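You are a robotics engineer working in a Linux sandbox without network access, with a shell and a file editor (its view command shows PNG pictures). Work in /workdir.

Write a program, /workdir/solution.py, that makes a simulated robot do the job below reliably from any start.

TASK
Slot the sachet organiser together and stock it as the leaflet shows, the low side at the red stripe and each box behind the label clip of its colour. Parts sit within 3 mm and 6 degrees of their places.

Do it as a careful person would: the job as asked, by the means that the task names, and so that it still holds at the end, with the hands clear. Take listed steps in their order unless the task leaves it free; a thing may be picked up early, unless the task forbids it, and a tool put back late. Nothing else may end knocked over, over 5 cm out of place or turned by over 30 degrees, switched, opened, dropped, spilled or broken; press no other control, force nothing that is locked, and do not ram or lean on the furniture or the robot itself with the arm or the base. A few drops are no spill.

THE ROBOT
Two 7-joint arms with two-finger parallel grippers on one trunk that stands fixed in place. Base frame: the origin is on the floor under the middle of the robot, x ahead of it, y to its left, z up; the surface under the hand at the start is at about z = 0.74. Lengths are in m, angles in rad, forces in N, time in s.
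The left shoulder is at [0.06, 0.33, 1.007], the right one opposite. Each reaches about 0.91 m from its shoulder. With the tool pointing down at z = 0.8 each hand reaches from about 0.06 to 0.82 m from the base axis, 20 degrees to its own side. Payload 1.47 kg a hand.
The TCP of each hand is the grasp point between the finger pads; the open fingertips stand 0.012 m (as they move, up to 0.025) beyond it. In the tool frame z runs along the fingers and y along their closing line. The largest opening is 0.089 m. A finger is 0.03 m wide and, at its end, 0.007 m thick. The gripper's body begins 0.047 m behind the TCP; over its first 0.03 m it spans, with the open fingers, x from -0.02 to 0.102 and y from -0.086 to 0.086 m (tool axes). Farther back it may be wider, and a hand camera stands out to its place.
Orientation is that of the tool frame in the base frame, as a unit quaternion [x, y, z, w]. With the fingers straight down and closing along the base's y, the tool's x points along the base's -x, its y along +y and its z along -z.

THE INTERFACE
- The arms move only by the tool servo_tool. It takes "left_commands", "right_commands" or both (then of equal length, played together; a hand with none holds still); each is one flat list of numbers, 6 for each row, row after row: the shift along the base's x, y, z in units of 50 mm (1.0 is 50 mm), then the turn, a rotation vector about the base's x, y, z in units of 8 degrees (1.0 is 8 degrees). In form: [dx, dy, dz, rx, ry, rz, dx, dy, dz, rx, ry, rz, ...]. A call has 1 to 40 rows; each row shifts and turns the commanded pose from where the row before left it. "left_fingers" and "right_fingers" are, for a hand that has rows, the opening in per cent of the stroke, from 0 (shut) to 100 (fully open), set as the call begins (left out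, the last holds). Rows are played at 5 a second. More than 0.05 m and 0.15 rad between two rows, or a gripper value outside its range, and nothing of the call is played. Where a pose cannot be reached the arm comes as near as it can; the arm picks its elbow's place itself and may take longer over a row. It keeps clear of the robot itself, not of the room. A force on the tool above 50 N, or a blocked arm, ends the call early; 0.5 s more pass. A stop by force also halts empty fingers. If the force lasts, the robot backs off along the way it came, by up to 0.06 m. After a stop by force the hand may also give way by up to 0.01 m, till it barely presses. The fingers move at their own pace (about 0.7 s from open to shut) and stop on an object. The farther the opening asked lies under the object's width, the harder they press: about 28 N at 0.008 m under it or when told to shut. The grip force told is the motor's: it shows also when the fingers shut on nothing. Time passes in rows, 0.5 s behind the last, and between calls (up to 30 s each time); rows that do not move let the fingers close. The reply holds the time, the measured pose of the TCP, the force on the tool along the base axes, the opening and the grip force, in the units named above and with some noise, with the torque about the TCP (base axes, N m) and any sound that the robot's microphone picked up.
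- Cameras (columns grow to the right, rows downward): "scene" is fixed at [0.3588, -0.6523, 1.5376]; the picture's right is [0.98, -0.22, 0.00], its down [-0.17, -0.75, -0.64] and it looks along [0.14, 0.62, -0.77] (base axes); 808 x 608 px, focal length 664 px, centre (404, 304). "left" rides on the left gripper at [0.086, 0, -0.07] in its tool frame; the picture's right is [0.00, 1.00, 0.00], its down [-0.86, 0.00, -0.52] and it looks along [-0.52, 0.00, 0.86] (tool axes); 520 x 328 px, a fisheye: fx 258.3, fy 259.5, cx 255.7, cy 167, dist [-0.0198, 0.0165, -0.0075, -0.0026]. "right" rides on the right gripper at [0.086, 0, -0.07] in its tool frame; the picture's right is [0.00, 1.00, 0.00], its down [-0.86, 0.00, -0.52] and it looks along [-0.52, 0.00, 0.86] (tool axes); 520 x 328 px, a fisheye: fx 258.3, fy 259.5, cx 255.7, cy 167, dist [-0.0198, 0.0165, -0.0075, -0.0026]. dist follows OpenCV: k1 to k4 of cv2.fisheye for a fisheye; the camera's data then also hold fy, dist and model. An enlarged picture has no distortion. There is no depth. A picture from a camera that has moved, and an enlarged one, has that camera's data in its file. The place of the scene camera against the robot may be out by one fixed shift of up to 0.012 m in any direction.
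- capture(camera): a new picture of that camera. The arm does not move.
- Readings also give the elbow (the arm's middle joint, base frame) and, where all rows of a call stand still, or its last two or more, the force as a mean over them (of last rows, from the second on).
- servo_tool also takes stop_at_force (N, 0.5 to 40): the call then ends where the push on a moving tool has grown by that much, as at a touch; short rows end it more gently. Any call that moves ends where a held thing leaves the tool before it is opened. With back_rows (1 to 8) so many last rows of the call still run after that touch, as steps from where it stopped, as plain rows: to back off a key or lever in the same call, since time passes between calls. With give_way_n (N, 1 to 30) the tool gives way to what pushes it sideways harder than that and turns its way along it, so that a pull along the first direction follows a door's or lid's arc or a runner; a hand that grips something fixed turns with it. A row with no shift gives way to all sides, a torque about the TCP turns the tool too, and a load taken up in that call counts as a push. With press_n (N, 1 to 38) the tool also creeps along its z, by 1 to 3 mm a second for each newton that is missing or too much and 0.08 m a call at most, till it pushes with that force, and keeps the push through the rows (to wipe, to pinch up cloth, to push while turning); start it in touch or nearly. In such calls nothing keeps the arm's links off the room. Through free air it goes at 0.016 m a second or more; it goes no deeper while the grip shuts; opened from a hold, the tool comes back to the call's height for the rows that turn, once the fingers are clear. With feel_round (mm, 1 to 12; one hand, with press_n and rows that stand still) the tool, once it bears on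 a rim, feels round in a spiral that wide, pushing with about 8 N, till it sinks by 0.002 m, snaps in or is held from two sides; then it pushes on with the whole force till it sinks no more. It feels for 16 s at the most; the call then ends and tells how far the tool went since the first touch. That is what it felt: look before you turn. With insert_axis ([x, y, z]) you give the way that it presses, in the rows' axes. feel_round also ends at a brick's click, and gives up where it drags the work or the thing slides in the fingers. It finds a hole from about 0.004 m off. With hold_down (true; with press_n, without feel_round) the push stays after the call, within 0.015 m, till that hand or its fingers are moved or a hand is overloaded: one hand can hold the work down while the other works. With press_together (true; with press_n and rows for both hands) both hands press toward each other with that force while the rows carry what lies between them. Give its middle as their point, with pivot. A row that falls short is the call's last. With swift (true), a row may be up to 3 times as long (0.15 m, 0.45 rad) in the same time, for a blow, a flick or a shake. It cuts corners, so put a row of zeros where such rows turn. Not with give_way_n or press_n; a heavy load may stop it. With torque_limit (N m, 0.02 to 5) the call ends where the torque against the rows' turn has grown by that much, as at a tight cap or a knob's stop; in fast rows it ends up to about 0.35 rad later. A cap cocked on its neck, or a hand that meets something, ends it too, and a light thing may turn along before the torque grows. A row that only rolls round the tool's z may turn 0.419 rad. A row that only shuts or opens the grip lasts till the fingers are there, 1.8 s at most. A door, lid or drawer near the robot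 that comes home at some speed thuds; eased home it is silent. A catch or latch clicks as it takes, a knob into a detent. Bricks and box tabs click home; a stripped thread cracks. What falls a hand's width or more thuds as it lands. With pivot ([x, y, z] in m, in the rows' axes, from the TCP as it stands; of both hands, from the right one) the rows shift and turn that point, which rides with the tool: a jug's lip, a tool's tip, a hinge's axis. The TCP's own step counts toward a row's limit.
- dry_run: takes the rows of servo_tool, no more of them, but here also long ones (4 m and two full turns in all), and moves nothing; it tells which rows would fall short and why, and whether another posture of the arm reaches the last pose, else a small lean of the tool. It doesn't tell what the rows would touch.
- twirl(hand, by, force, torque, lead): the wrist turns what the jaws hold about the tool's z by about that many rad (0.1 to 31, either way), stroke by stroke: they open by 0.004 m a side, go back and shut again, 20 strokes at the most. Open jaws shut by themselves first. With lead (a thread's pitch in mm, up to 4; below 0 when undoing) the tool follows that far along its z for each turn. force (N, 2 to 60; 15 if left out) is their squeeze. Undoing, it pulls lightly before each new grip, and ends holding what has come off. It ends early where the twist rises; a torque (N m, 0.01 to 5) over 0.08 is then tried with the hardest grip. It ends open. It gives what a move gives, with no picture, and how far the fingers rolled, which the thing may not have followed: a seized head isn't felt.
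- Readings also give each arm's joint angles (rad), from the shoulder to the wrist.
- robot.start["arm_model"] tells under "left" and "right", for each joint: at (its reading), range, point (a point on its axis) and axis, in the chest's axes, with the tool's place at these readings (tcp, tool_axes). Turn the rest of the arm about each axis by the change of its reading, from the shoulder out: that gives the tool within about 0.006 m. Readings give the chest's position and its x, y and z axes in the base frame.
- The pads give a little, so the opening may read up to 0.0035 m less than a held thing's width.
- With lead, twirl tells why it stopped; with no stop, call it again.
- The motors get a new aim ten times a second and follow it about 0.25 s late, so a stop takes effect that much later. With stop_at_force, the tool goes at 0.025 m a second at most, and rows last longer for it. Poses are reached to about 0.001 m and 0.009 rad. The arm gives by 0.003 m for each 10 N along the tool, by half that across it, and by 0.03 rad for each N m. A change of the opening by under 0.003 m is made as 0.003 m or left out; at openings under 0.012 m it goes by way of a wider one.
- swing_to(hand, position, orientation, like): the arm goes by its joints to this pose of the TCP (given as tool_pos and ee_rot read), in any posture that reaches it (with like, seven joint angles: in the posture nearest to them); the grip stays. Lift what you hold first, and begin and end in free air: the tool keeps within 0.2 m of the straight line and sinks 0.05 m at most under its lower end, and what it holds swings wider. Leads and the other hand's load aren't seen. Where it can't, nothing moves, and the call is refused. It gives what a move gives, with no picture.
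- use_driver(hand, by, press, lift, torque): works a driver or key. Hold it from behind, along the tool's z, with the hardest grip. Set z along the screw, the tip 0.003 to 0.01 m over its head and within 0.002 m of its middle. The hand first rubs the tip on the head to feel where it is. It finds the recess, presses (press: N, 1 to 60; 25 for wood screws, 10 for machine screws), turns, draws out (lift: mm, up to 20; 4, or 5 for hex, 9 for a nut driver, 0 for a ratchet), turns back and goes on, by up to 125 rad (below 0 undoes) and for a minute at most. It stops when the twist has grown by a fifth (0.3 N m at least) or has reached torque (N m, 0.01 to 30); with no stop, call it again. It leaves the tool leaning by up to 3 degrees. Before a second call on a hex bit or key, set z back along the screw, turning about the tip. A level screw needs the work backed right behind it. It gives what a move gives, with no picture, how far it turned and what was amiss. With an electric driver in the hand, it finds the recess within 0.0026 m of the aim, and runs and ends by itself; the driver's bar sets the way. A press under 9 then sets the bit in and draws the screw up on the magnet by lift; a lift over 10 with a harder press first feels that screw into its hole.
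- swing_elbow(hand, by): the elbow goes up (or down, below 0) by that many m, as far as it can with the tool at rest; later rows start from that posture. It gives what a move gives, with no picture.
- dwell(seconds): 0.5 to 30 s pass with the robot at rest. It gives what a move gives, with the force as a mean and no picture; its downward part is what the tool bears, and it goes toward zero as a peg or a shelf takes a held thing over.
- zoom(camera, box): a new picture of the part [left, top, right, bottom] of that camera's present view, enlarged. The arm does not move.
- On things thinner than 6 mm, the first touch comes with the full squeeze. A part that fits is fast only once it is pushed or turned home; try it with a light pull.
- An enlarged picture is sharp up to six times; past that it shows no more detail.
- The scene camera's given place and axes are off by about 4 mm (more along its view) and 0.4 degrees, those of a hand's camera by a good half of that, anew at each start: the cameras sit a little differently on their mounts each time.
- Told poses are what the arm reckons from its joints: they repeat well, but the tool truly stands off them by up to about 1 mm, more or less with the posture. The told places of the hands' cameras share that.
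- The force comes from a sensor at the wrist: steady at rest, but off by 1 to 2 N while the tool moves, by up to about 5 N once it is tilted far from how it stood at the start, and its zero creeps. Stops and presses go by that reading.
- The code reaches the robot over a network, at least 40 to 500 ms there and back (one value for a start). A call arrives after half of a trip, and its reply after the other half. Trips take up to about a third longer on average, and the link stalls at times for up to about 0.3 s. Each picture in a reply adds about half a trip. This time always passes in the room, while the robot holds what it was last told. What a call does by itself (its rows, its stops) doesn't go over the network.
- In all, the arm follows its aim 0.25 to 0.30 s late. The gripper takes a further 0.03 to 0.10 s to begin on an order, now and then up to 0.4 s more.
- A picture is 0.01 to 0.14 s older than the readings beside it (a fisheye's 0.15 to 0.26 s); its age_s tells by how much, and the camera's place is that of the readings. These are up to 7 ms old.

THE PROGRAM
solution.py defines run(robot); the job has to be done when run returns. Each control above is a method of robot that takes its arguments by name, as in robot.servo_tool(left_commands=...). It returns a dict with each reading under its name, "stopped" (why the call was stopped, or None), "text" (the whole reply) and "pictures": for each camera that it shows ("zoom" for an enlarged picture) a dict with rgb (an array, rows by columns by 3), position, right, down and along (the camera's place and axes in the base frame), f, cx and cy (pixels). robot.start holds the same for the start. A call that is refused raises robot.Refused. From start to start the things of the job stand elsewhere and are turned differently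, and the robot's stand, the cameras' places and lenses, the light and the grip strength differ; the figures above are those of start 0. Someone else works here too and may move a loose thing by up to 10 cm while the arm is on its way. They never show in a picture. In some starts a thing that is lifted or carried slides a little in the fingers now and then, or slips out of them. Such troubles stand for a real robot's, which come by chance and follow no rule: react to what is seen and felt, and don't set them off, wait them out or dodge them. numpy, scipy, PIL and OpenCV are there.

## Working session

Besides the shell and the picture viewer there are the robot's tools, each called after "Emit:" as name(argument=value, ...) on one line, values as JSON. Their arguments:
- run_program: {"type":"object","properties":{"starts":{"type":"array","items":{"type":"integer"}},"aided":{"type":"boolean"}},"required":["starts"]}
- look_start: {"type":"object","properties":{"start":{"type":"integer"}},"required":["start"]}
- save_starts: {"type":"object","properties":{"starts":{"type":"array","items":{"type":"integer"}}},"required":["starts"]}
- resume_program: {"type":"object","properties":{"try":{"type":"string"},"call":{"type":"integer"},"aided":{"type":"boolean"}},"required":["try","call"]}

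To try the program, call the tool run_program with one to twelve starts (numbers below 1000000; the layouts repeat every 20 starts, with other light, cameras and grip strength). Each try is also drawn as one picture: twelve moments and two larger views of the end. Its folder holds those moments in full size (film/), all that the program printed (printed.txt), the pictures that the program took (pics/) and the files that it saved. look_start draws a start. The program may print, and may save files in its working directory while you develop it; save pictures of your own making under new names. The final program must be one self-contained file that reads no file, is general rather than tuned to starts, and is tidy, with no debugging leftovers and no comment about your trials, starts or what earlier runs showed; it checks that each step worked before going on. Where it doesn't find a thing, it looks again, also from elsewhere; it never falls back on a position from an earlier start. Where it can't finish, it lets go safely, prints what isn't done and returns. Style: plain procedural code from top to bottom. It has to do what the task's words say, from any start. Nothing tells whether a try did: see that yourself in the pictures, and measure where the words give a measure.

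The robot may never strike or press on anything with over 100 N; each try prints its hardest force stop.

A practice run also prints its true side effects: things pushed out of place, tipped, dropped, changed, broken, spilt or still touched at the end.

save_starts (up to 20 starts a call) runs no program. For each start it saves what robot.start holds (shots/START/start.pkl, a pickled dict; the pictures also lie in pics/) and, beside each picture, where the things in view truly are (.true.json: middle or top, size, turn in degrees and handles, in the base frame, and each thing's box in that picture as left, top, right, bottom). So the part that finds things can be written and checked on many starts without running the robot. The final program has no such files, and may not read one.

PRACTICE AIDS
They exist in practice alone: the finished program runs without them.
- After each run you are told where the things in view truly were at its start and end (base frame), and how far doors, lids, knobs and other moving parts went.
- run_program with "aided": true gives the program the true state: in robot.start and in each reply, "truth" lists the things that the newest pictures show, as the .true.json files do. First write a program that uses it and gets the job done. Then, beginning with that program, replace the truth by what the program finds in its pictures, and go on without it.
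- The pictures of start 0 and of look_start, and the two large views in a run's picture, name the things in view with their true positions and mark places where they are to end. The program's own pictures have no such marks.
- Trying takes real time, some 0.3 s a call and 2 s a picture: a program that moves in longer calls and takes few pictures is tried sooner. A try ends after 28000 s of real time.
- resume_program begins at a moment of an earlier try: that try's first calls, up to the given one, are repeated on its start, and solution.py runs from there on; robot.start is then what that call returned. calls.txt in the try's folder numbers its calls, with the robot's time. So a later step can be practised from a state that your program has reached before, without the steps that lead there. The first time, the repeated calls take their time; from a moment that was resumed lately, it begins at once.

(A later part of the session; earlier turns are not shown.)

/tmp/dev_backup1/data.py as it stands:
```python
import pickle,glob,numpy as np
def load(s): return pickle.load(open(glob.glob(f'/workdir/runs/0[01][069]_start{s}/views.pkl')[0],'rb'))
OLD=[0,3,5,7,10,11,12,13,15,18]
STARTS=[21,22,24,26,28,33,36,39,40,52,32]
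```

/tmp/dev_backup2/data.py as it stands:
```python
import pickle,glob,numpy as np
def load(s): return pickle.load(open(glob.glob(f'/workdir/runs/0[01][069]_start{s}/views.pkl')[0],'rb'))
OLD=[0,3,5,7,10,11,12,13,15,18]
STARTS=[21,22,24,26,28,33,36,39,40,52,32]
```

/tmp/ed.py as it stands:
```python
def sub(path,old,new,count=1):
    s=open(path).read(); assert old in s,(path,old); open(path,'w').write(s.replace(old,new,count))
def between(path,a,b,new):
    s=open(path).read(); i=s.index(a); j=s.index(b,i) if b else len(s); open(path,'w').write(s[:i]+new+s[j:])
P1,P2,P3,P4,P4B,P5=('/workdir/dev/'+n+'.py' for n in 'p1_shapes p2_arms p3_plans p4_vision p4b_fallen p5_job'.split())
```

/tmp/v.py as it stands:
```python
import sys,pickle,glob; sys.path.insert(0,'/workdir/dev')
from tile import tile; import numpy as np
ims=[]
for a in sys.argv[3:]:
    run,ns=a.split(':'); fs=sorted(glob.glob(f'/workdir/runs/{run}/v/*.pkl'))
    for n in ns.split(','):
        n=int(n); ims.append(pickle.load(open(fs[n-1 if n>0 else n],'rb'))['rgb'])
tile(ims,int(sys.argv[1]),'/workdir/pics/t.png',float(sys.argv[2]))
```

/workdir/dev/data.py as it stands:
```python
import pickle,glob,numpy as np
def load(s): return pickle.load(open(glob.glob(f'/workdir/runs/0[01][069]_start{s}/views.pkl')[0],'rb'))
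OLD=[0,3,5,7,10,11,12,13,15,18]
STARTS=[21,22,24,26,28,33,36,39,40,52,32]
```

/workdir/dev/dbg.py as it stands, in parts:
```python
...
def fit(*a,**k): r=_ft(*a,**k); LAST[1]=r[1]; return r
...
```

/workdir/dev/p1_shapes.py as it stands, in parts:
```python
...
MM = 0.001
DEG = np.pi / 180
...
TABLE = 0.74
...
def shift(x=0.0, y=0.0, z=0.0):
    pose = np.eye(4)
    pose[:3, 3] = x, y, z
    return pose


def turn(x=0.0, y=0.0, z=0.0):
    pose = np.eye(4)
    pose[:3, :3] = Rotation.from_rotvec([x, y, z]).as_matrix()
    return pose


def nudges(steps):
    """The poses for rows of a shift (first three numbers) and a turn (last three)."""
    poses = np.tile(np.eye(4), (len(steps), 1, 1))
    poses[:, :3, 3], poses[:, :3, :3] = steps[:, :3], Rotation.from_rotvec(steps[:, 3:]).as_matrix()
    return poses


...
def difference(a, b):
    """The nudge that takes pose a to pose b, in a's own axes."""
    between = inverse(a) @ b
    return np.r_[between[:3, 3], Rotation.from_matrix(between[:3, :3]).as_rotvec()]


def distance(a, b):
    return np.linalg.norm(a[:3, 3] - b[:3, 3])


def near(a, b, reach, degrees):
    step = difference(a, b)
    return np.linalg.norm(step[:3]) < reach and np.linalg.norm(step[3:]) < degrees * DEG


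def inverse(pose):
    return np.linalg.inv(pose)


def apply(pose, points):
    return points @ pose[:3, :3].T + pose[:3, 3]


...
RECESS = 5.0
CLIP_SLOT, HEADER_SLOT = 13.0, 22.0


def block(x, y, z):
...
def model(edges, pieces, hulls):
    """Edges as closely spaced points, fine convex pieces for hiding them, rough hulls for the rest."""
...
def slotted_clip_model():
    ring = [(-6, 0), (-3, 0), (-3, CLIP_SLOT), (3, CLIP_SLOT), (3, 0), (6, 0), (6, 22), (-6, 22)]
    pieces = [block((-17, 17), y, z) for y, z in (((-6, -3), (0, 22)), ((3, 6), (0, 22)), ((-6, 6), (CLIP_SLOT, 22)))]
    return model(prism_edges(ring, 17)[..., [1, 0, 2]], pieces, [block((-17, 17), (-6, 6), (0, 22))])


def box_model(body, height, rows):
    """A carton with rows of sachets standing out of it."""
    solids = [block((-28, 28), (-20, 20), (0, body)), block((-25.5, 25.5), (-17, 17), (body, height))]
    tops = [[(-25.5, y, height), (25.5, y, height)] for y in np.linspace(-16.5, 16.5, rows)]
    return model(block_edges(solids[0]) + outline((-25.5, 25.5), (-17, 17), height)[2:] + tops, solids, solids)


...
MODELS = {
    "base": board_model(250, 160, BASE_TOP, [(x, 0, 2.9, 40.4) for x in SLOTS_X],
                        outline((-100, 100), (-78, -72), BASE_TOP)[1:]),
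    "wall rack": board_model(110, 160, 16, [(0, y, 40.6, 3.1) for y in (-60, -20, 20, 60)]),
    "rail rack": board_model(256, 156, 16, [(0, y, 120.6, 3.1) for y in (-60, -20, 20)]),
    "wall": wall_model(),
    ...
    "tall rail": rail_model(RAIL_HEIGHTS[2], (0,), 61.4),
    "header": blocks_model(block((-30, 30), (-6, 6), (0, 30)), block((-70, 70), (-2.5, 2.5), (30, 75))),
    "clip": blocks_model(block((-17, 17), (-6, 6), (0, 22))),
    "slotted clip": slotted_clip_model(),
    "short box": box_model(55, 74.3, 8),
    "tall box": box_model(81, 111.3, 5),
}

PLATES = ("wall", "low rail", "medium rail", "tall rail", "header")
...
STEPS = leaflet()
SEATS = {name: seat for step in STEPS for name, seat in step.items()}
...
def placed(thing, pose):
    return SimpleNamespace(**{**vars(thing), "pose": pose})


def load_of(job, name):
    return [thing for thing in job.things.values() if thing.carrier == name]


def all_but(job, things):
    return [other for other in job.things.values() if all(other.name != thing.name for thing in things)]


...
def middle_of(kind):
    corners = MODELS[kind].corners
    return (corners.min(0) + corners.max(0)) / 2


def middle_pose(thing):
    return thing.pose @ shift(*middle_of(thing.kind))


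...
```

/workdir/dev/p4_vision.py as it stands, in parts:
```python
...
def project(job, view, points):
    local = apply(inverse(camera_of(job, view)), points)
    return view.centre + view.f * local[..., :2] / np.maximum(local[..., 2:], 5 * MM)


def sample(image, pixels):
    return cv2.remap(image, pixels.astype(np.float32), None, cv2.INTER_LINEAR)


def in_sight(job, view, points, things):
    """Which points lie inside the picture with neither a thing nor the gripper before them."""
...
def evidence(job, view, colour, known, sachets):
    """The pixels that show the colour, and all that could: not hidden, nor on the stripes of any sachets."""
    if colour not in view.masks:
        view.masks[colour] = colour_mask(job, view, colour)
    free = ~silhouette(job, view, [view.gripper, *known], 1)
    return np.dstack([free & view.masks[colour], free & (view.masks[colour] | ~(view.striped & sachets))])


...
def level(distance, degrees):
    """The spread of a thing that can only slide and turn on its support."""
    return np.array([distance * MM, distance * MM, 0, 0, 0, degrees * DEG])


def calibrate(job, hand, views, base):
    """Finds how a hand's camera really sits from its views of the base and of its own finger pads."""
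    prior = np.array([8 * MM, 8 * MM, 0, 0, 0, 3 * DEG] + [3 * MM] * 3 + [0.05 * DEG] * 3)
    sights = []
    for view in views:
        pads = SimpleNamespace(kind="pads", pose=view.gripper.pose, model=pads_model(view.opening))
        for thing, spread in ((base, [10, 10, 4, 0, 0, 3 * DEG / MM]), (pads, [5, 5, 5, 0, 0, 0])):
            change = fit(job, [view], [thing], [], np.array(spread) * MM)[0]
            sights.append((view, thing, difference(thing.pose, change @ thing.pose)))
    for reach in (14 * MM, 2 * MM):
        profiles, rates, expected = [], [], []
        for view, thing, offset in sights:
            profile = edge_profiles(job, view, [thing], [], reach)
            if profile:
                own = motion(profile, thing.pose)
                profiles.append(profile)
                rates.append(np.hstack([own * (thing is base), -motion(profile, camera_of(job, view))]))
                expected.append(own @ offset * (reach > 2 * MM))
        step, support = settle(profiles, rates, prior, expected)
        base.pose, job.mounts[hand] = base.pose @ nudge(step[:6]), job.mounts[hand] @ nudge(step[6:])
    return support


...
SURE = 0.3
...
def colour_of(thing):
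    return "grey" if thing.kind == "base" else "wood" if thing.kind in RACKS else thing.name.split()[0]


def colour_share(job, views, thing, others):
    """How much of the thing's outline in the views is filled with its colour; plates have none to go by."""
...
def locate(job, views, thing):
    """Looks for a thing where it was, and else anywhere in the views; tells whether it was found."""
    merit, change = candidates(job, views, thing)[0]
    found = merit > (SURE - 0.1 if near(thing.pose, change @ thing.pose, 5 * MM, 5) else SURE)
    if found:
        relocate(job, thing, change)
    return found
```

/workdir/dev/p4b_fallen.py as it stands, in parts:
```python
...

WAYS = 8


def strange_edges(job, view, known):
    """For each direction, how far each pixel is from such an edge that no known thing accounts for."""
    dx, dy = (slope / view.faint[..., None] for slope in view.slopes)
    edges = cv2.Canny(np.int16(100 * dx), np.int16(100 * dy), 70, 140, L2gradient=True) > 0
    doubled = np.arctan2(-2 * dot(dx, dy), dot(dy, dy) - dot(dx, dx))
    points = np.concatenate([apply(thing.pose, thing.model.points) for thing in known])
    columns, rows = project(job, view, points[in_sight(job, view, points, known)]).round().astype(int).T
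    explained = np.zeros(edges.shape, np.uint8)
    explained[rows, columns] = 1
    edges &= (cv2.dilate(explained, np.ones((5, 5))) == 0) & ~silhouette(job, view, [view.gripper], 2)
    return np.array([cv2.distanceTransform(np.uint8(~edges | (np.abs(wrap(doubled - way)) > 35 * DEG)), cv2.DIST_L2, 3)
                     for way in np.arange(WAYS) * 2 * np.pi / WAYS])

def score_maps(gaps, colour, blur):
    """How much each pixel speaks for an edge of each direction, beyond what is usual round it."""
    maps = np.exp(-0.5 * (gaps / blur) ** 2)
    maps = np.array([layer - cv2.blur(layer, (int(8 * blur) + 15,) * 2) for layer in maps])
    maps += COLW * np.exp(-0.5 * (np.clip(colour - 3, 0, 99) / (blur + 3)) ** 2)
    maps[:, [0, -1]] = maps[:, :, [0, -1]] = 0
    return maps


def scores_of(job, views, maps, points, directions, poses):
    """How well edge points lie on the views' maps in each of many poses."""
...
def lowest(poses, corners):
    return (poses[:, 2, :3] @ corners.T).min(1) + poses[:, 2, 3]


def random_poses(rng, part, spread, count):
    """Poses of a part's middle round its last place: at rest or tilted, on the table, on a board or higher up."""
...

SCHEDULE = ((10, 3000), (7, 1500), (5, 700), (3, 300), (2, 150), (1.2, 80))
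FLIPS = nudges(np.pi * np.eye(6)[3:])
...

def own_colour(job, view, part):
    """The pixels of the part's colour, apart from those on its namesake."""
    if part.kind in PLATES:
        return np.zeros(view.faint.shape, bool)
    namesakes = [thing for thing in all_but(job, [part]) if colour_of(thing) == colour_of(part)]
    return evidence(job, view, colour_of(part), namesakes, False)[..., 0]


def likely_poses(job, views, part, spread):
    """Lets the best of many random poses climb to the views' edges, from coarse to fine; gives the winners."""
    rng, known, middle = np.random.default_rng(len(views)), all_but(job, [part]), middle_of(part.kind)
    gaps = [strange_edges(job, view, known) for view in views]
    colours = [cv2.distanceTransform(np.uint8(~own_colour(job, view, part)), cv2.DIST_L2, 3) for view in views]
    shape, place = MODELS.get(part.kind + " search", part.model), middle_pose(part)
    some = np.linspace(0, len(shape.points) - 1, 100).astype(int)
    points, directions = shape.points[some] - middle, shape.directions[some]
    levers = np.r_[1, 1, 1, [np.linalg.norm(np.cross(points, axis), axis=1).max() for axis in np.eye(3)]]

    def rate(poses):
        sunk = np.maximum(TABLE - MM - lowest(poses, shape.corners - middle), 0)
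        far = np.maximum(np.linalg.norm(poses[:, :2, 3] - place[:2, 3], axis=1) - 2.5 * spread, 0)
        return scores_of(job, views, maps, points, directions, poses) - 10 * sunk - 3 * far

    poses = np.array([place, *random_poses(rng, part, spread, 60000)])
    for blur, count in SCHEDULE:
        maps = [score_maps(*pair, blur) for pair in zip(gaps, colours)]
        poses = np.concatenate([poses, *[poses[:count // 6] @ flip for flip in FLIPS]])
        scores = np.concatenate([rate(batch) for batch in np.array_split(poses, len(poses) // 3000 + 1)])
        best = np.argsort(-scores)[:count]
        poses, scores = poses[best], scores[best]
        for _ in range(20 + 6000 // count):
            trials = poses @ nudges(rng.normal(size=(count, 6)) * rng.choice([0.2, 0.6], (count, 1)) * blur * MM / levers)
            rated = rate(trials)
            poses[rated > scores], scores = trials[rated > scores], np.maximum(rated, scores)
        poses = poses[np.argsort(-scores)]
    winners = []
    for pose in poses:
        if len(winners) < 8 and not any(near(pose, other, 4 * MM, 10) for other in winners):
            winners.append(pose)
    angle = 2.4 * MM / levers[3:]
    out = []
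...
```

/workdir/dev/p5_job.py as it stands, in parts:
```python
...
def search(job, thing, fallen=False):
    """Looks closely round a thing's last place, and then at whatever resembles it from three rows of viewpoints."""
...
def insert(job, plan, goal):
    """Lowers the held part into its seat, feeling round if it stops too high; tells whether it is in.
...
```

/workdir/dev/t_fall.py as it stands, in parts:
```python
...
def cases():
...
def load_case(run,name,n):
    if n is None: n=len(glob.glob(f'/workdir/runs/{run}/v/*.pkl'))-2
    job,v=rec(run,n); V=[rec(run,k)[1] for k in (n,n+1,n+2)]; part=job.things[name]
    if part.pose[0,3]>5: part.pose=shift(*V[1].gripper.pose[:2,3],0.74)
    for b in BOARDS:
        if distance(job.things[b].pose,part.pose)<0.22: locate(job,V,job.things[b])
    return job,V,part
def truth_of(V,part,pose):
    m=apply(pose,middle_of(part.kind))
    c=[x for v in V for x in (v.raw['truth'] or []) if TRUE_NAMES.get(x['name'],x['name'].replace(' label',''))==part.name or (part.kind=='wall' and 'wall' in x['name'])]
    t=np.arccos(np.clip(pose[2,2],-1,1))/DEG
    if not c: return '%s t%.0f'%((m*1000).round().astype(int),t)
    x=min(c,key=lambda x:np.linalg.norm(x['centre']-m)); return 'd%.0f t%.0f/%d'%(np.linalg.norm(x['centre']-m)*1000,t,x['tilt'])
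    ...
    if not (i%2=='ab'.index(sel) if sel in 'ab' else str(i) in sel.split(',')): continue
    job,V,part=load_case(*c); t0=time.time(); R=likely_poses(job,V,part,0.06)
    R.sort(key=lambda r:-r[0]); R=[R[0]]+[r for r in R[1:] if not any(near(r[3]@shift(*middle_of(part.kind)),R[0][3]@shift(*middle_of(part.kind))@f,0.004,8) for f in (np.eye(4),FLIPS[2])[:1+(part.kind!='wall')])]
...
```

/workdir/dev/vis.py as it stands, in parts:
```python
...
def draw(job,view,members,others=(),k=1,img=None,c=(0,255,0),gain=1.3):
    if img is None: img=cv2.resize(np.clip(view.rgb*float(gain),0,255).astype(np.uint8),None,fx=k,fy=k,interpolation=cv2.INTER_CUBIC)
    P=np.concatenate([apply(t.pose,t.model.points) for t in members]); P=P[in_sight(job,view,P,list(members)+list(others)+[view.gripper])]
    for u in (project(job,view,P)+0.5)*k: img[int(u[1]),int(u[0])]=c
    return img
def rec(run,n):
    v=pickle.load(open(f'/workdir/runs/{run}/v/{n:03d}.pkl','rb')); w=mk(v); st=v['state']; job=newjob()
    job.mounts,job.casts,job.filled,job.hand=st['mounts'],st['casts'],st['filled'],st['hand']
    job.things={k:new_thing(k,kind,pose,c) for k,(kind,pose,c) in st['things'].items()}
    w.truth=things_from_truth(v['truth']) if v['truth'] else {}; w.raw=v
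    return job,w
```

```bash
cd /workdir; cp -r dev /tmp/dev_backup3; cat > /tmp/e1.py <<'EOF'
exec(open('/tmp/ed.py').read())
between(P4B,'SCHEDULE = (',None,'''def own_colour(job, view, part):
    """The pixels of the part's colour, apart from those on its namesake."""
    if part.kind in PLATES:
        return np.zeros(view.faint.shape, bool)
    namesakes = [thing for thing in all_but(job, [part]) if colour_of(thing) == colour_of(part)]
    return evidence(job, view, colour_of(part), namesakes, False)[..., 0]


def likely_poses(job, views, part, spread):
    """Lets the best of many random poses climb to the views' edges, from coarse to fine; gives scores and poses."""
    rng, place, middle = np.random.default_rng(len(views)), middle_pose(part), middle_of(part.kind)
    gaps = [strange_edges(job, view, all_but(job, [part])) for view in views]
    colours = [cv2.distanceTransform(np.uint8(~own_colour(job, view, part)), cv2.DIST_L2, 3) for view in views]
    shape = OUTLINES.get(part.kind, part.model)
    some = np.linspace(0, len(shape.points) - 1, 100).astype(int)
    points, directions = shape.points[some] - middle, shape.directions[some]

    def rate(poses):
        sunk = np.maximum(TABLE - MM - lowest(poses, shape.corners - middle), 0)
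        far = np.maximum(np.linalg.norm(poses[:, :2, 3] - place[:2, 3], axis=1) - 2.5 * spread, 0)
        return scores_of(job, views, maps, points, directions, poses) - 10 * sunk - 3 * far

    poses = np.array([place, *random_poses(rng, part, spread, 60000)])
    for blur, count in SCHEDULE:
        maps = [score_maps(*pair, blur) for pair in zip(gaps, colours)]
        poses = np.concatenate([poses, *[poses[:count // 6] @ flip for flip in FLIPS]])
        scores = np.concatenate([rate(batch) for batch in np.array_split(poses, len(poses) // 3000 + 1)])
        best = np.argsort(-scores)[:count]
        poses, scores = poses[best], scores[best]
        for _ in range(20 + 6000 // count):
            steps = rng.normal(size=(count, 6)) * rng.choice([0.2, 0.6], (count, 1)) * free(part.kind, blur)
            trials = poses @ nudges(steps)
            rated = rate(trials)
            poses[rated > scores], scores = trials[rated > scores], np.maximum(rated, scores)
        poses, scores = poses[np.argsort(-scores)], np.sort(scores)[::-1]
    return [(scores[i], poses[i]) for i in range(count) if not any(near(poses[i], a, 4 * MM, 10) for a in poses[:i])]


def likeliest_pose(job, views, part, spread):
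    """The pose round the part's last place that fits the views best, and how sure it is."""
    known, results = all_but(job, [part]), []
    for score, pose in likely_poses(job, views, part, spread)[:8]:
        trial = placed(part, pose @ shift(*-middle_of(part.kind)))
        trial.model = OUTLINES["clip"] if part.kind == "clip" else part.model
        change, support = fit(job, views, [trial], known, free(part.kind, 2.4), pose)
        trial.pose = change @ trial.pose
        seen = np.mean([in_sight(job, view, apply(trial.pose, trial.model.points), [trial, *known]) for view in views])
        results.append((score + (support - SURE) * seen, trial.pose))
    return max(results, key=lambda result: result[0])


def locate_fallen(job, views, part, spread):
    """Looks for a part in any position round its last place; tells whether it was found."""
    merit, pose = likeliest_pose(job, views, part, spread)
    if merit > SURE / 2:
        part.pose, part.carrier = pose, None
    return merit > SURE / 2
''')
sub(P4B,'WAYS = 8\n','''WAYS = 8
FLIPS = nudges(np.pi * np.eye(6)[3:])

# The rounds of the search: the blur in pixels, and how many poses take part.
SCHEDULE = ((10, 3000), (7, 1500), (5, 700), (3, 300), (2, 150), (1.2, 80))

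# Shapes with the edges that tell which way up a part lies.
OUTLINES = {"clip": slotted_clip_model(), "short box": box_model(55, 74.3, 2), "tall box": box_model(81, 111.3, 2)}


def free(kind, distance):
    """The spread of a part that may shift and turn any way, so that its ends move by about that many mm."""
    x, y, z = np.ptp(MODELS[kind].corners, axis=0) / 2
    return distance * MM / np.r_[1, 1, 1, np.hypot([y, x, x], [z, z, y])]
''')
sub(P4B,'COLW * np','0.3 * np')
sub(P1,'''    "slotted clip": slotted_clip_model(),\n''','')
sub(P1,'(-2.5, 2.5), (30, 75))','(-2.5, 2.5), (30, 77))')
s=open('/workdir/dev/t_fall.py').read()
i=s.index("    job,V,part=load_case(*c)")
open('/workdir/dev/t_fall.py','w').write(s[:i]+"""    job,V,part=load_case(*c); t0=time.time(); m,p=likeliest_pose(job,V,part,0.06)
    print(i,c[0][-3:],c[1],'%.0fs'%(time.time()-t0),'%.2f'%m,truth_of(V,part,p),flush=True)
""")
EOF
python3 /tmp/e1.py; (OMP_NUM_THREADS=1 python3 dev/t_fall.py a > /tmp/a.txt & OMP_NUM_THREADS=1 python3 dev/t_fall.py b > /tmp/b.txt; wait); sort -n /tmp/a.txt /tmp/b.txt | paste - - | column -t -s$'\t'
```

```text
bash: column: command not found
```

```bash
cd /workdir; cat > dev/t_insp.py <<'EOF'
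exec(open('/workdir/dev/vis.py').read())
for run,last in (('017_start72',(89,101)),('017_start79',(87,101))):
  for n in last:
    job,v=rec(run,n); V=[rec(run,k)[1] for k in (n-2,n-1,n)]; locate(job,V,job.things['base'])
    for t in load_of(job,'base'):
        if 'box' in t.kind or t.kind=='header':
            out=[]
            for m in (t.model,OUTLINES.get(t.kind,t.model)):
                p=placed(t,t.pose); p.model=m
                ch,s=fit(job,V,[p],all_but(job,[t]),level(6,6)); d=difference(t.pose,ch@t.pose); out.append('%.2f (%.1f %.1f|%.1f)'%(s,d[0]/MM,d[1]/MM,d[5]/DEG))
            T=v.truth; tr=''
            if t.name in T: d=difference(t.pose,T[t.name].pose); tr='true %.1f %.1f'%(d[0]/MM,d[1]/MM)
            print(run,n,t.name,*out,tr,'col %.2f'%colour_share(job,V,t,[]))
EOF
python3 dev/t_insp.py; python3 /tmp/v.py 3 0.6 017_start72:99,100,101
```

```text
017_start72 89 header 0.44 (0.5 -0.5|0.2) 0.44 (0.5 -0.5|0.2)  col 1.00
017_start72 89 blue box 0.16 (-0.1 1.4|-2.4) 0.16 (-0.0 1.3|-2.5)  col 0.78
017_start72 89 yellow box 0.37 (-1.5 2.2|0.0) 0.43 (-1.4 1.5|0.7)  col 0.83
017_start72 89 brown box 0.18 (0.3 0.3|2.5) 0.19 (0.2 0.4|2.1) true 0.5 0.7 col 0.76
017_start72 101 header 0.45 (0.8 -0.6|0.2) 0.45 (0.8 -0.6|0.2)  col 1.00
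017_start72 101 blue box 0.14 (0.5 1.5|-2.4) 0.17 (0.2 0.5|0.5)  col 0.76
017_start72 101 green box 0.49 (-0.7 0.8|0.2) 0.49 (-0.8 -4.0|-0.0) true -0.9 1.2 col 0.57
017_start72 101 yellow box 0.36 (-1.3 1.7|0.2) 0.39 (-1.3 1.7|0.9)  col 0.81
017_start72 101 pink box 0.43 (-0.9 -0.0|0.3) 0.43 (-0.9 -0.1|0.5) true -0.5 -0.0 col 0.92
017_start72 101 red box 0.49 (-0.2 0.6|0.1) 0.48 (-0.2 0.5|0.4) true -0.3 1.1 col 0.85
017_start72 101 brown box 0.23 (0.5 0.2|2.4) 0.22 (0.3 0.4|1.4) true 0.3 0.5 col 0.74
017_start79 87 header 0.51 (0.1 -0.1|-0.1) 0.51 (0.1 -0.1|-0.1)  col 1.00
017_start79 87 blue box 0.21 (-0.5 -0.6|-0.9) 0.19 (-0.6 1.4|-0.8)  col 0.78
017_start79 87 yellow box 0.29 (-1.4 0.0|-0.5) 0.30 (-1.4 0.1|-0.1)  col 0.86
017_start79 87 brown box 0.16 (-2.5 -1.5|-2.8) 0.20 (-2.0 -0.2|-0.7) true -1.4 -1.3 col 0.66
017_start79 101 header 0.53 (-0.0 -0.2|-0.0) 0.53 (-0.0 -0.2|-0.0)  col 1.00
017_start79 101 blue box 0.19 (-0.2 -0.8|-1.0) 0.19 (-0.2 -0.8|-0.9)  col 0.77
017_start79 101 green box 0.34 (-0.3 0.6|0.1) 0.35 (-0.3 0.4|-0.0) true 0.2 0.4 col 0.87
017_start79 101 yellow box 0.27 (-0.9 -0.1|-0.6) 0.29 (-1.2 -0.1|0.1)  col 0.84
017_start79 101 pink box 0.41 (2.0 -1.7|-0.2) 0.41 (2.0 -1.6|-0.3) true 1.0 -1.8 col 0.93
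017_start79 101 red box 0.29 (-1.7 -0.1|-2.8) 0.30 (-1.6 -0.3|-2.2) true -1.4 0.7 col 0.83
017_start79 101 brown box 0.25 (-4.8 -2.3|-0.7) 0.25 (-4.8 -2.3|-0.7) true -1.4 -1.2 col 0.66
```

```bash
cd /workdir; sort -n /tmp/a.txt /tmp/b.txt | paste - - ; cat > /tmp/d.py <<'EOF'
exec(open('/workdir/dev/vis.py').read())
from PIL import Image
job,v=rec('017_start79',101); V=[rec('017_start79',k)[1] for k in (99,100,101)]; locate(job,V,job.things['base'])
M=[t for t in load_of(job,'base') if 'box' in t.kind or t.kind=='header']
I=[draw(job,w,M,all_but(job,M)) for w in V]
Image.fromarray(np.vstack([I[0],I[1]])).save('/workdir/pics/t.png'); print(I[0].shape)
EOF
python3 /tmp/d.py
```

```text
0 t66 wall 4 3s 0.37 d1 t56/56	1 t70 wall 1 3s 0.45 d0 t89/90
2 101 wall 1 2s 0.48 d2 t0/0	3 101 wall 2 3s 0.45 d2 t0/0
4 101 wall 4 2s 0.46 d2 t1/0	5 101 tall rail 3s 0.30 d1 t27/27
6 101 low rail 3s 0.72 d1 t89/90	7 102 wall 1 3s 0.71 d1 t91/90
8 102 wall 2 2s 0.51 d1 t0/0	9 102 tall rail 3s 0.42 d1 t0/0
10 102 medium rail 3s 0.50 d2 t75/75	11 103 red clip 2s 0.85 d1 t90/90
12 103 brown clip 2s 0.86 d2 t1/0	13 103 yellow clip 2s 0.81 [285  31 749] t179
14 103 header 2s 0.51 [633 254 744] t97	15 103 blue box 2s 0.79 [471 194 767] t83
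16 103 yellow box 3s 0.52 [517 -47 845] t159	17 103 green box 2s 0.80 d2 t95/94
18 104 green clip 2s 0.26 d13 t93/90	19 104 yellow clip 2s 0.03 [617 186 754] t42
20 104 blue clip 2s 0.33 [649  54 773] t179	21 104 header 3s 0.41 [767 184 752] t79
22 104 blue box 2s 0.68 [563 220 768] t91	23 104 red box 2s 0.60 d1 t25/25
24 104 pink box 2s 0.78 d1 t90/90	
(520, 520, 3)
```

View /workdir/pics/t.png

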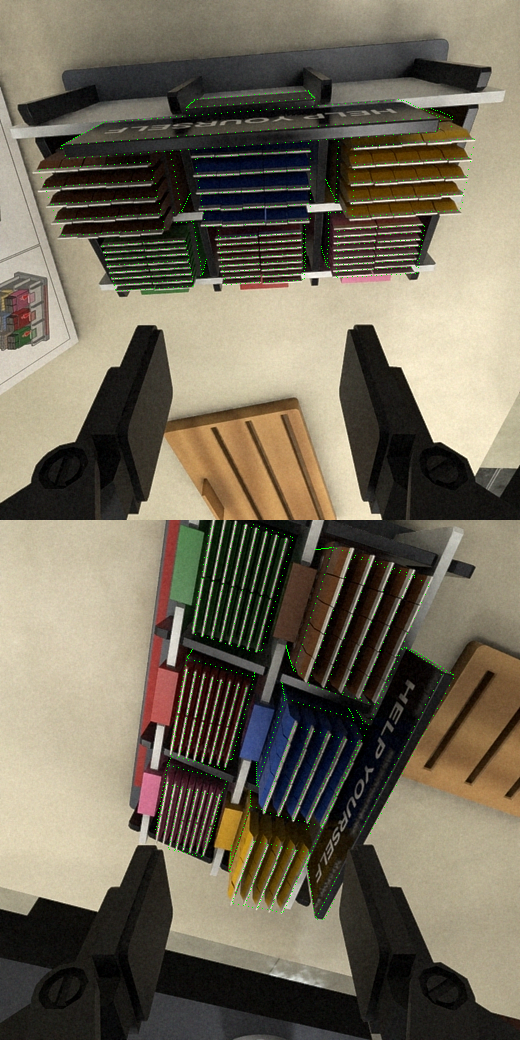

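```bash
cd /workdir; python3 - <<'EOF'
import re,glob
for f in sorted(glob.glob('runs/01[0-9]*/log.txt')):
    out=[];n=0;name='';p=None;s=None
    for l in open(f):
        m=re.search(r'pick (.*?) (left|right) cost',l)
        if m: name=m[1]
        m=re.search(r'pick = True \((\S+) (\S+) (\S+)\|(\S+)\)( tilt \d+)?',l)
        if m: p=[float(x) for x in m.groups()[:3]]; s=None
        m=re.search(r'sight = hand \((\S+) (\S+) (\S+)\|(\S+)\)( tilt \d+)?',l)
        if m: s=m
        m=re.search(r'put = (\w+) (.*)',l)
        if m and s and p:
            n+=1; q=[float(x) for x in s.groups()[:3]]
            if abs(q[0]-p[0])>1.8 or abs(q[2]-p[2])>2.2 or int((s[5] or ' 0').split()[-1])>1: out.append('%s d(%.1f %.1f)%s->%s'%(name,q[0]-p[0],q[2]-p[2],s[5] or '',m[2][:22]))
            s=p=None
    if n: print(f[5:-8],n,'; '.join(out))
EOF
```

```text
013_start41 1 
016_start41 14 green clip d(0.1 -2.9)->(-4.2 12.0 -32.0|0.5)
016_start42 15 
016_start43 14 pink box d(0.7 -0.4) tilt 9->(1.5 16.5 -19.4|2.3) t; green box d(3.4 0.0) tilt 26->(-1.0 12.6 -21.4|0.9) 
016_start44 12 
016_start47 9 tall rail d(-1.4 -16.6) tilt 6->(-5.5 0.8 -90.6|-0.4) ; medium rail d(1.0 -15.0) tilt 8->(0.5 -0.6 -14.7|0.4) t; low rail d(-0.6 -2.6) tilt 1->(-1.6 -0.7 -2.5|0.3) t
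016_start48 7 
016_start50 11 wall 2 d(-1.2 -1.9) tilt 2->(1.7 0.9 0.0|-0.1); tall rail d(0.1 -2.0) tilt 6->(-0.6 0.9 0.0|0.0)
017_start66 4 wall 1 d(1.8 -3.4) tilt 4->(-1.8 -0.6 0.0|1.3); wall 4 d(15.5 -120.3) tilt 14->(1.8 35.0 -116.4|-4.1)
017_start72 15 wall 1 d(3.7 -1.4) tilt 2->(1.2 -0.0 0.0|-0.5); wall 2 d(2.5 -3.8) tilt 4->(0.3 -1.0 0.0|-0.5); red clip d(-0.0 -0.2) tilt 2->(-1.1 -0.8 0.0|-0.6)
017_start79 15 tall rail d(2.4 -5.0) tilt 4->(0.3 0.2 -0.0|0.1)
018_start101 7 tall rail d(1.0 -9.2)->(0.6 1.4 0.0|0.3); low rail d(-0.8 -25.0) tilt 1->(-0.2 0.4 0.0|0.4)
018_start102 7 wall 1 d(0.0 -50.5)->(0.2 -0.3 0.0|-0.7); medium rail d(1.9 -30.2)->(-0.1 -0.5 0.0|-0.6)
019_start103 14 
019_start104 22 medium rail d(0.8 -4.9)->(-0.3 -1.2 0.0|0.0); brown box d(1.0 -2.9) tilt 9->(0.8 1.8 -19.0|0.2) ti; brown box d(0.2 -2.5) tilt 3->(0.1 -2.7 -36.4|0.1) t; brown box d(0.2 -3.1) tilt 8->(0.9 5.3 -25.7|-0.6) t; brown box d(-0.3 -2.7) tilt 9->(1.2 4.0 -17.4|0.2) ti; brown box d(0.4 -2.9) tilt 10->(0.7 5.2 -18.2|0.0) ti; green box d(-0.1 -1.4) tilt 4->(0.5 1.0 0.0|0.2); pink box d(0.2 -4.9) tilt 2->(-0.3 0.9 -66.1|0.3) t; pink box d(-0.1 -3.3) tilt 1->(0.6 1.1 -66.4|0.2) ti
```

```bash
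cd /workdir; cat > /tmp/d.py <<'EOF'
exec(open('/workdir/dev/vis.py').read())
from PIL import Image
out=[]
for run,n,name in (('017_start79',100,'brown box'),('017_start79',100,'green box'),('017_start79',86,'blue box'),('017_start72',100,'red box'),('017_start72',88,'brown box'),('017_start72',99,'pink box')):
    job,v=rec(run,n); locate(job,[v],job.things['base']); t=job.things[name]
    if name in v.truth: t.pose=v.truth[name].pose
    im=draw(job,v,[t],all_but(job,[t]),k=3,gain=1.6); c=(project(job,v,apply(t.pose,np.array([[0,0,t.model.corners[:,2].max()-0.01]])))[0]*3).astype(int)
    im=np.pad(im,((300,300),(300,300),(0,0))); out.append(im[c[1]+60:c[1]+540,c[0]+60:c[0]+540])
Image.fromarray(np.vstack([np.hstack(out[:3]),np.hstack(out[3:])])).save('/workdir/pics/t.png')
EOF
python3 /tmp/d.py
```

```text
(no output)
```

View /workdir/pics/t.png

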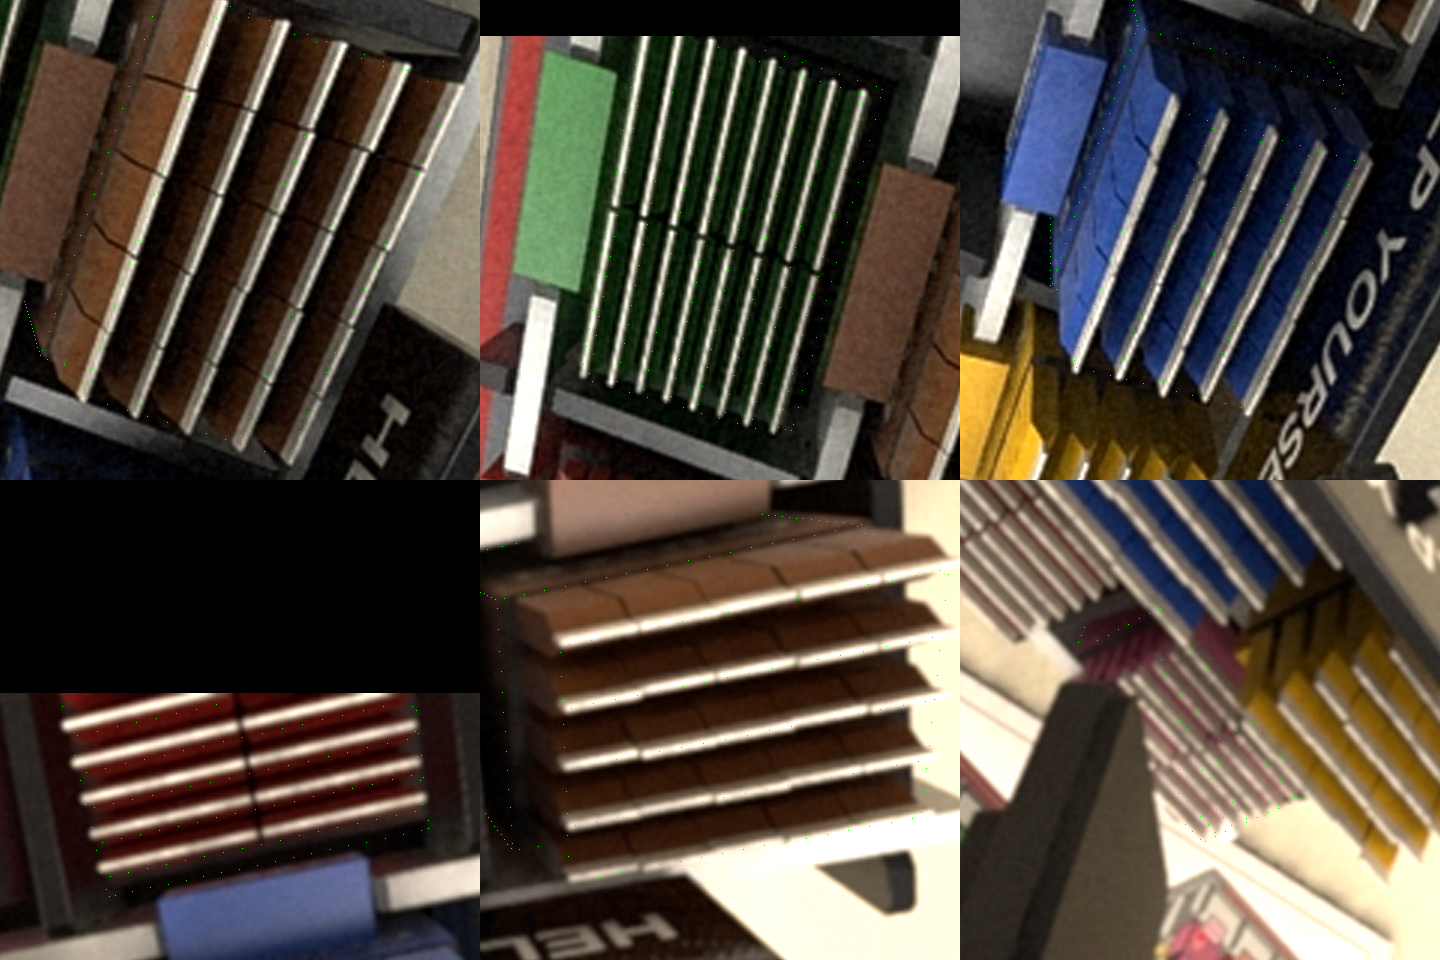

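```bash
cd /workdir; cat > /tmp/d.py <<'EOF'
exec(open('/workdir/dev/vis.py').read())
from scipy.optimize import minimize
def ridge(job,V,pose,rows,pitch,z,half,others):
    ys=(np.arange(rows)-(rows-1)/2)*pitch
    P=np.array([(x,y,z) for y in ys for x in np.linspace(-half,half,40)])*MM; out=[]
    for v in V:
        g=v.smooth.min(2); ok=in_sight(job,v,apply(pose,P),others+[v.gripper])
        a,b,c=(sample(g,project(job,v,apply(pose,P+(0,d*pitch*MM,0)))[None])[0] for d in (0,-.5,.5))
        out.append(((a-(b+c)/2)/(a+b+c+20))[ok])
    return np.concatenate(out).mean()
for run,n in (('017_start79',101),('017_start72',101)):
  job,v=rec(run,n); V=[rec(run,k)[1] for k in (n-2,n-1,n)]; locate(job,V,job.things['base'])
  for t in load_of(job,'base'):
    if 'box' not in t.kind: continue
    rows,z=(5,111.3) if t.kind=='tall box' else (8,74.3); O=all_but(job,[t]); best=None
    for y0 in np.arange(-3,3.1,1.5):
      for p0 in (34/rows,33/(rows-1)):
        f=lambda q:-ridge(job,V,t.pose@shift(0,q[0]*MM)@turn(z=q[1]*DEG),rows,q[2],q[3],21,O)
        x0=np.array([y0,0,p0,z]); r=minimize(f,x0,method='Nelder-Mead',options=dict(initial_simplex=np.vstack([x0,x0+np.diag([.7,1,.1,1])]),maxfev=70))
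        if best is None or r.fun<best.fun: best=r
    tr=difference(t.pose,v.truth[t.name].pose)[:2]/MM if t.name in v.truth else ''
    print(t.name,'%.2f'%-best.fun,best.x.round(2),np.round(tr,1) if len(tr) else '',flush=True)
EOF
python3 /tmp/d.py
```

```text
blue box 0.62 [  0.26  -1.11   8.24 112.45] 
green box 0.55 [-1.000e-01 -2.000e-02  4.720e+00  7.495e+01] [0.2 0.4]
yellow box 0.61 [-5.1000e-01 -1.0000e-01  8.2400e+00  1.1272e+02] 
pink box 0.39 [-0.77 -0.17  4.74 74.57] [ 1.  -1.8]
red box 0.59 [-0.22 -0.26  4.74 74.63] [-1.4  0.7]
brown box 0.62 [ -1.21  -0.61   8.25 112.41] [-1.4 -1.2]
blue box 0.58 [  1.34   0.56   8.26 112.07] 
green box 0.28 [-0.27  0.28  4.83 73.88] [-0.9  1.2]
yellow box 0.58 [  2.27   0.34   8.27 112.05] 
pink box 0.28 [ 0.58  0.15  4.72 74.32] [-0.5 -0. ]
red box 0.31 [-0.4   0.25  4.77 73.85] [-0.3  1.1]
brown box 0.58 [-1.00e-02  3.30e-01  8.32e+00  1.12e+02] [0.3 0.5]
```

```bash
cd /workdir; cat > /tmp/e2.py <<'EOF'
exec(open('/tmp/ed.py').read())
sub(P1,'''def box_model(body, height, rows):
    """A carton with rows of sachets standing out of it."""
''','''def box_model(body, height, rows):
    """A carton with rows of sachets standing out of it, each with a white seam on top."""
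''')
sub(P1,'''    "short box": box_model(55, 74.3, 8),
    "tall box": box_model(81, 111.3, 5),
''','''    **{kind: box_model(*sizes) for kind, sizes in BOXES.items()},
''')
sub(P1,'''CLIP_SLOT, HEADER_SLOT = 13.0, 22.0
''','''CLIP_SLOT, HEADER_SLOT = 13.0, 22.0
BOXES = {"short box": (55, 74.4, 8), "tall box": (81, 112, 5)}
''')
sub(P4B,'''"short box": box_model(55, 74.3, 2), "tall box": box_model(81, 111.3, 2)}''','''**{kind: box_model(*sizes[:2], 2) for kind, sizes in BOXES.items()}}''')
sub(P4,'''def calibrate(job''','''def fit_seams(job, views, box, others):
    """The slide and turn that lay a standing box on the white seams in the views, and how they stand out there."""
    height, rows = BOXES[box.kind][1:]
    seams = np.array(list(product(np.linspace(-25, 25, 26), np.linspace(-16.5, 16.5, rows), [height]))) * MM
    steps = np.array(list(product(range(-10, 11), range(-10, 11), [0], [0], [0], range(-4, 5)))) * level(0.6, 2)
    poses, contrasts = box.pose @ nudges(steps), []
    for view in views:
        seen = seams[in_sight(job, view, apply(box.pose, seams), [view.gripper, *others])]
        if len(seen):
            points = [np.insert(seen + (0, y * MM / (rows - 1), 0), 3, 1, 1) for y in (0, -16.5, 16.5)]
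            on, *off = (sample(view.smooth.min(2), project(job, view, row @ poses[:, :3].swapaxes(1, 2))) for row in points)
            contrasts.append(np.clip(4 * (on - np.maximum(*off)) / (on + 10), -1, 1))
    scores = np.hstack([np.zeros((len(poses), 1)), *contrasts]).mean(1)
    return poses[scores.argmax()] @ inverse(box.pose), scores.max()


def calibrate(job''')
EOF
python3 /tmp/e2.py; cat > dev/t_insp.py <<'EOF'
exec(open('/workdir/dev/vis.py').read())
for run,last in (('017_start72',(89,101)),('017_start79',(87,101))):
  for n in last:
    job,v=rec(run,n); V=[rec(run,k)[1] for k in (n-2,n-1,n)]; locate(job,V,job.things['base'])
    for t in load_of(job,'base'):
        if 'box' in t.kind:
            out=[]; t0=time.time()
            for p in (t.pose,t.pose@shift(0.004,-0.005),t.pose@shift(z=0.01),t.pose@shift(z=-0.03)):
                ch,s=fit_seams(job,V,placed(t,p),all_but(job,[t])); d=difference(t.pose,ch@p); out.append('%.2f (%.1f %.1f|%.1f)'%(s,d[0]/MM,d[1]/MM,d[5]/DEG))
            T=v.truth; tr=''
            if t.name in T: d=difference(t.pose,T[t.name].pose); tr='true %.1f %.1f'%(d[0]/MM,d[1]/MM)
            print(run[-2:],n,t.name,out[0],tr,'|',out[1],out[2][:4],out[3][:4],'%.1fs'%((time.time()-t0)/4))
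EOF
python3 dev/t_insp.py
```

```text
72 89 blue box 0.99 (1.8 1.8|-0.0)  | 0.99 (0.4 1.0|-0.0) 0.60 0.06 0.2s
72 89 yellow box 0.79 (1.2 2.4|-0.0)  | 0.67 (-0.8 1.0|-0.0) 0.41 0.01 0.2s
72 89 brown box 0.87 (0.0 0.0|-2.0) true 0.5 0.6 | 0.88 (0.4 0.4|-0.0) 0.44 -0.0 0.2s
72 101 blue box 1.00 (1.8 1.8|-0.0)  | 0.98 (1.0 1.0|2.0) 0.59 0.04 0.2s
72 101 green box 0.81 (-2.4 0.0|-0.0) true -0.8 1.1 | 0.69 (-0.8 -0.2|-0.0) 0.29 0.21 0.2s
72 101 yellow box 0.80 (1.2 2.4|-0.0)  | 0.63 (0.4 -5.6|-2.0) 0.43 0.00 0.2s
72 101 pink box 0.81 (0.0 0.6|0.0) true -0.6 -0.0 | 0.77 (-0.2 0.4|0.0) 0.53 -0.0 0.3s
72 101 red box 0.86 (-0.0 0.0|-0.0) true -0.3 1.0 | 0.87 (-0.2 -0.2|-0.0) 0.19 0.07 0.3s
72 101 brown box 0.88 (0.6 0.0|-0.0) true 0.3 0.4 | 0.89 (0.4 -0.2|-0.0) 0.43 -0.0 0.2s
79 87 blue box 1.00 (0.0 0.6|-2.0)  | 1.00 (-0.2 0.4|-2.0) 0.60 0.38 0.2s
79 87 yellow box 0.90 (-2.4 0.0|0.0)  | 0.90 (-2.0 -0.2|0.0) 0.42 0.39 0.2s
79 87 brown box 0.91 (-1.2 -0.6|0.0) true -1.4 -1.2 | 0.91 (-0.8 -0.8|0.0) 0.55 0.36 0.2s
79 101 blue box 1.00 (-0.6 0.0|-2.0)  | 1.00 (-0.2 0.4|-2.0) 0.58 0.36 0.2s
79 101 green box 0.97 (0.0 -0.6|0.0) true 0.2 0.4 | 0.96 (0.4 -0.2|0.0) 0.21 -0.0 0.3s
79 101 yellow box 0.87 (-2.4 -0.0|0.0)  | 0.89 (-2.0 -0.2|0.0) 0.38 0.33 0.2s
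79 101 pink box 0.96 (2.4 -0.6|-0.0) true 1.0 -1.8 | 0.95 (2.8 -0.8|-0.0) 0.11 -0.0 0.3s
79 101 red box 0.97 (-1.2 -0.6|0.0) true -1.5 0.7 | 0.96 (-1.4 -0.8|0.0) 0.17 0.00 0.3s
79 101 brown box 0.88 (-0.6 -0.6|-0.0) true -1.4 -1.1 | 0.89 (-0.8 -0.8|-0.0) 0.52 0.32 0.2s
```

```bash
cd /workdir; sed -i 's/np.clip(4 \* (on - np.maximum(\*off)) \/ (on + 10), -1, 1)/np.tanh(2 * (on - np.mean(off, 0)) \/ (on + 10))/' dev/p4_vision.py; python3 dev/t_insp.py | cut -c1-60
```

```text
72 89 blue box 0.90 (0.6 1.2|-0.0)  | 0.90 (1.0 1.0|-0.0) 0.
72 89 yellow box 0.82 (0.6 2.4|-0.0)  | 0.68 (-0.2 1.0|-0.0)
72 89 brown box 0.86 (0.6 0.0|-0.0) true 0.5 0.6 | 0.86 (0.4
72 101 blue box 0.90 (0.6 1.2|-0.0)  | 0.90 (0.4 1.0|-0.0) 0
72 101 green box 0.67 (-2.4 0.0|-0.0) true -0.8 1.1 | 0.58 (
72 101 yellow box 0.83 (0.6 2.4|-0.0)  | 0.68 (1.0 -5.6|-0.0
72 101 pink box 0.64 (0.0 0.6|0.0) true -0.6 -0.0 | 0.60 (-0
72 101 red box 0.67 (-0.0 0.0|-0.0) true -0.3 1.0 | 0.67 (-0
72 101 brown box 0.87 (0.6 0.0|-0.0) true 0.3 0.4 | 0.87 (0.
79 87 blue box 0.91 (0.0 0.6|-2.0)  | 0.91 (-0.2 0.4|-2.0) 0
79 87 yellow box 0.87 (-2.4 -0.6|0.0)  | 0.86 (-2.0 -0.2|0.0
79 87 brown box 0.88 (-0.6 -1.2|0.0) true -1.4 -1.2 | 0.88 (
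79 101 blue box 0.91 (-0.6 0.0|-2.0)  | 0.91 (-0.2 0.4|-2.0)
79 101 green box 0.87 (0.0 0.0|0.0) true 0.2 0.4 | 0.88 (-0.
79 101 yellow box 0.85 (-1.8 -0.6|0.0)  | 0.85 (-2.0 -0.2|0.
79 101 pink box 0.83 (1.8 -0.6|-0.0) true 1.0 -1.8 | 0.83 (2
79 101 red box 0.87 (-1.8 0.0|0.0) true -1.5 0.7 | 0.89 (-2.
79 101 brown box 0.88 (-0.6 -1.2|-0.0) true -1.4 -1.1 | 0.87
```

```bash
cd /workdir; cat > /tmp/d.py <<'EOF'
exec(open('/workdir/dev/vis.py').read())
spread=np.array([6*MM,6*MM,10*MM,0,0,6*DEG])
for run,ns in (('017_start72',(30,36,42,49,71,77,89,101)),('017_start79',(29,35,41,47,69,75,87,101))):
  for k,n in enumerate(ns):
    job,v=rec(run,n); V=[rec(run,j)[1] for j in (n-2,n-1,n)]; locate(job,V,job.things['base']); B=job.things['base'].pose
    pres=[];absent=[]
    for t in load_of(job,'base'):
        if 'box' not in t.kind and (t.name in STEPS[k] or k==0 or t.kind in('clip','header')):
            ch,s=fit(job,V,[t],all_but(job,[t]),spread); pres.append('%.2f/%.1f'%(s,distance(t.pose,ch@t.pose)/MM))
    for name in (STEPS[k+1] if k<7 else []):
        t=placed(job.things[name],B@SEATS[name])
        ch,s=(fit_seams(job,V,t,all_but(job,[t])) if 'box' in t.kind else fit(job,V,[t],all_but(job,[t]),spread)); absent.append('%.2f/%.1f'%(s,distance(t.pose,ch@t.pose)/MM))
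    print(n,*pres,'ABSENT',*absent,flush=True)
EOF
python3 /tmp/d.py
```

```text
30 0.73/0.7 0.61/0.7 0.66/1.4 0.60/1.0 ABSENT 0.13/13.4
36 0.81/0.4 ABSENT 0.04/4.7
42 0.77/0.1 ABSENT 0.21/10.1
49 0.71/0.6 ABSENT 0.15/9.8 0.37/8.6 0.50/6.2 0.32/3.5 0.38/9.3 0.38/9.9
71 0.84/0.9 0.74/0.8 0.92/1.0 0.78/0.6 0.80/0.5 0.82/1.2 ABSENT 0.10/5.2
77 0.47/1.0 0.86/0.7 0.85/1.2 0.89/0.8 0.83/1.0 0.89/1.5 0.74/0.7 ABSENT 0.10/4.6 0.01/5.5 -0.02/8.1
89 0.56/0.9 0.50/2.3 0.74/0.9 0.66/0.9 0.83/0.9 0.88/1.5 0.80/1.0 ABSENT 0.08/3.8 -0.02/6.0 0.02/8.1
101 0.55/1.0 0.27/3.4 0.84/1.9 0.56/8.6 0.00/8.7 0.00/9.6 0.76/1.8 ABSENT
29 0.73/0.6 0.79/0.7 0.63/0.2 0.55/0.2 ABSENT 0.12/12.8
35 0.87/0.5 ABSENT 0.07/8.2
41 0.78/0.8 ABSENT 0.21/8.1
47 0.67/0.9 ABSENT 0.22/6.8 0.33/3.0 0.29/4.1 0.34/9.4 0.31/5.8 0.41/9.3
69 0.86/1.2 0.85/1.2 0.90/0.9 0.75/0.8 0.86/1.2 0.83/1.0 ABSENT 0.12/3.1
75 0.57/0.2 0.82/1.1 0.79/1.2 0.87/1.0 0.71/0.9 0.83/1.2 0.79/0.8 ABSENT 0.01/4.0 0.07/4.8 0.07/4.6
87 0.65/0.6 0.71/1.0 0.73/1.9 0.74/1.9 0.66/1.1 0.79/1.6 0.51/2.3 ABSENT 0.02/8.5 0.00/7.0 0.00/8.1
101 0.61/0.4 0.67/1.7 0.79/1.3 0.77/0.7 0.72/0.7 0.83/1.2 0.59/1.0 ABSENT
```

```bash
cd /workdir; cat > /tmp/d2.py <<'EOF'
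exec(open('/workdir/dev/t_fall.py').read().split("if __name__")[0])
C=cases()
for i in (0,3,6,9,11,13,15,17,21,23):
    job,V,part=load_case(*C[i]); m,part.pose=likeliest_pose(job,V,part,0.06); out=[]
    place=shift(*middle_pose(part)[:2,3],TABLE)
    for name in ('wall 3','medium rail','red clip','brown clip','yellow box','green box'):
        t=job.things[name]
        if t is part: continue
        job.things['ghost']=placed(t,t.pose); job.things['ghost'].name='ghost x' if t.kind in PLATES else colour_of(t)+' ghost'
        out.append('%s %.2f'%(name,likeliest_pose(job,V,placed(t,place),0.06)[0]))
    print(i,'%.2f'%m,'|',*out,flush=True)
EOF
OMP_NUM_THREADS=1 python3 /tmp/d2.py
```

```text
0 0.37 | wall 3 0.09 medium rail 0.01 red clip 0.37 brown clip 0.21 yellow box 0.08 green box 0.09
3 0.45 | wall 3 -0.03 medium rail -0.02 red clip 0.25 brown clip 0.47 yellow box 0.11 green box 0.10
6 0.72 | wall 3 0.09 medium rail 0.00 red clip 0.33 brown clip 0.46 yellow box 0.08 green box 0.11
9 0.42 | wall 3 0.02 medium rail 0.03 red clip 0.22 brown clip 0.33 yellow box 0.03 green box 0.09
11 0.83 | wall 3 -0.02 medium rail 0.01 brown clip 0.48 yellow box 0.31 green box 0.20
13 0.81 | wall 3 0.01 medium rail 0.04 red clip 0.30 brown clip 0.20 yellow box 0.11 green box 0.11
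15 0.83 | wall 3 0.00 medium rail 0.00 red clip 0.27 brown clip 0.33 yellow box 0.04 green box 0.09
17 0.80 | wall 3 0.02 medium rail 0.04 red clip 0.60 brown clip 0.60 yellow box 0.07
21 0.40 | wall 3 0.09 medium rail 0.03 red clip 0.19 brown clip 0.31 yellow box 0.11 green box 0.12
23 0.62 | wall 3 0.12 medium rail -0.01 red clip 0.23 brown clip 0.34 yellow box 0.19 green box 0.16
```

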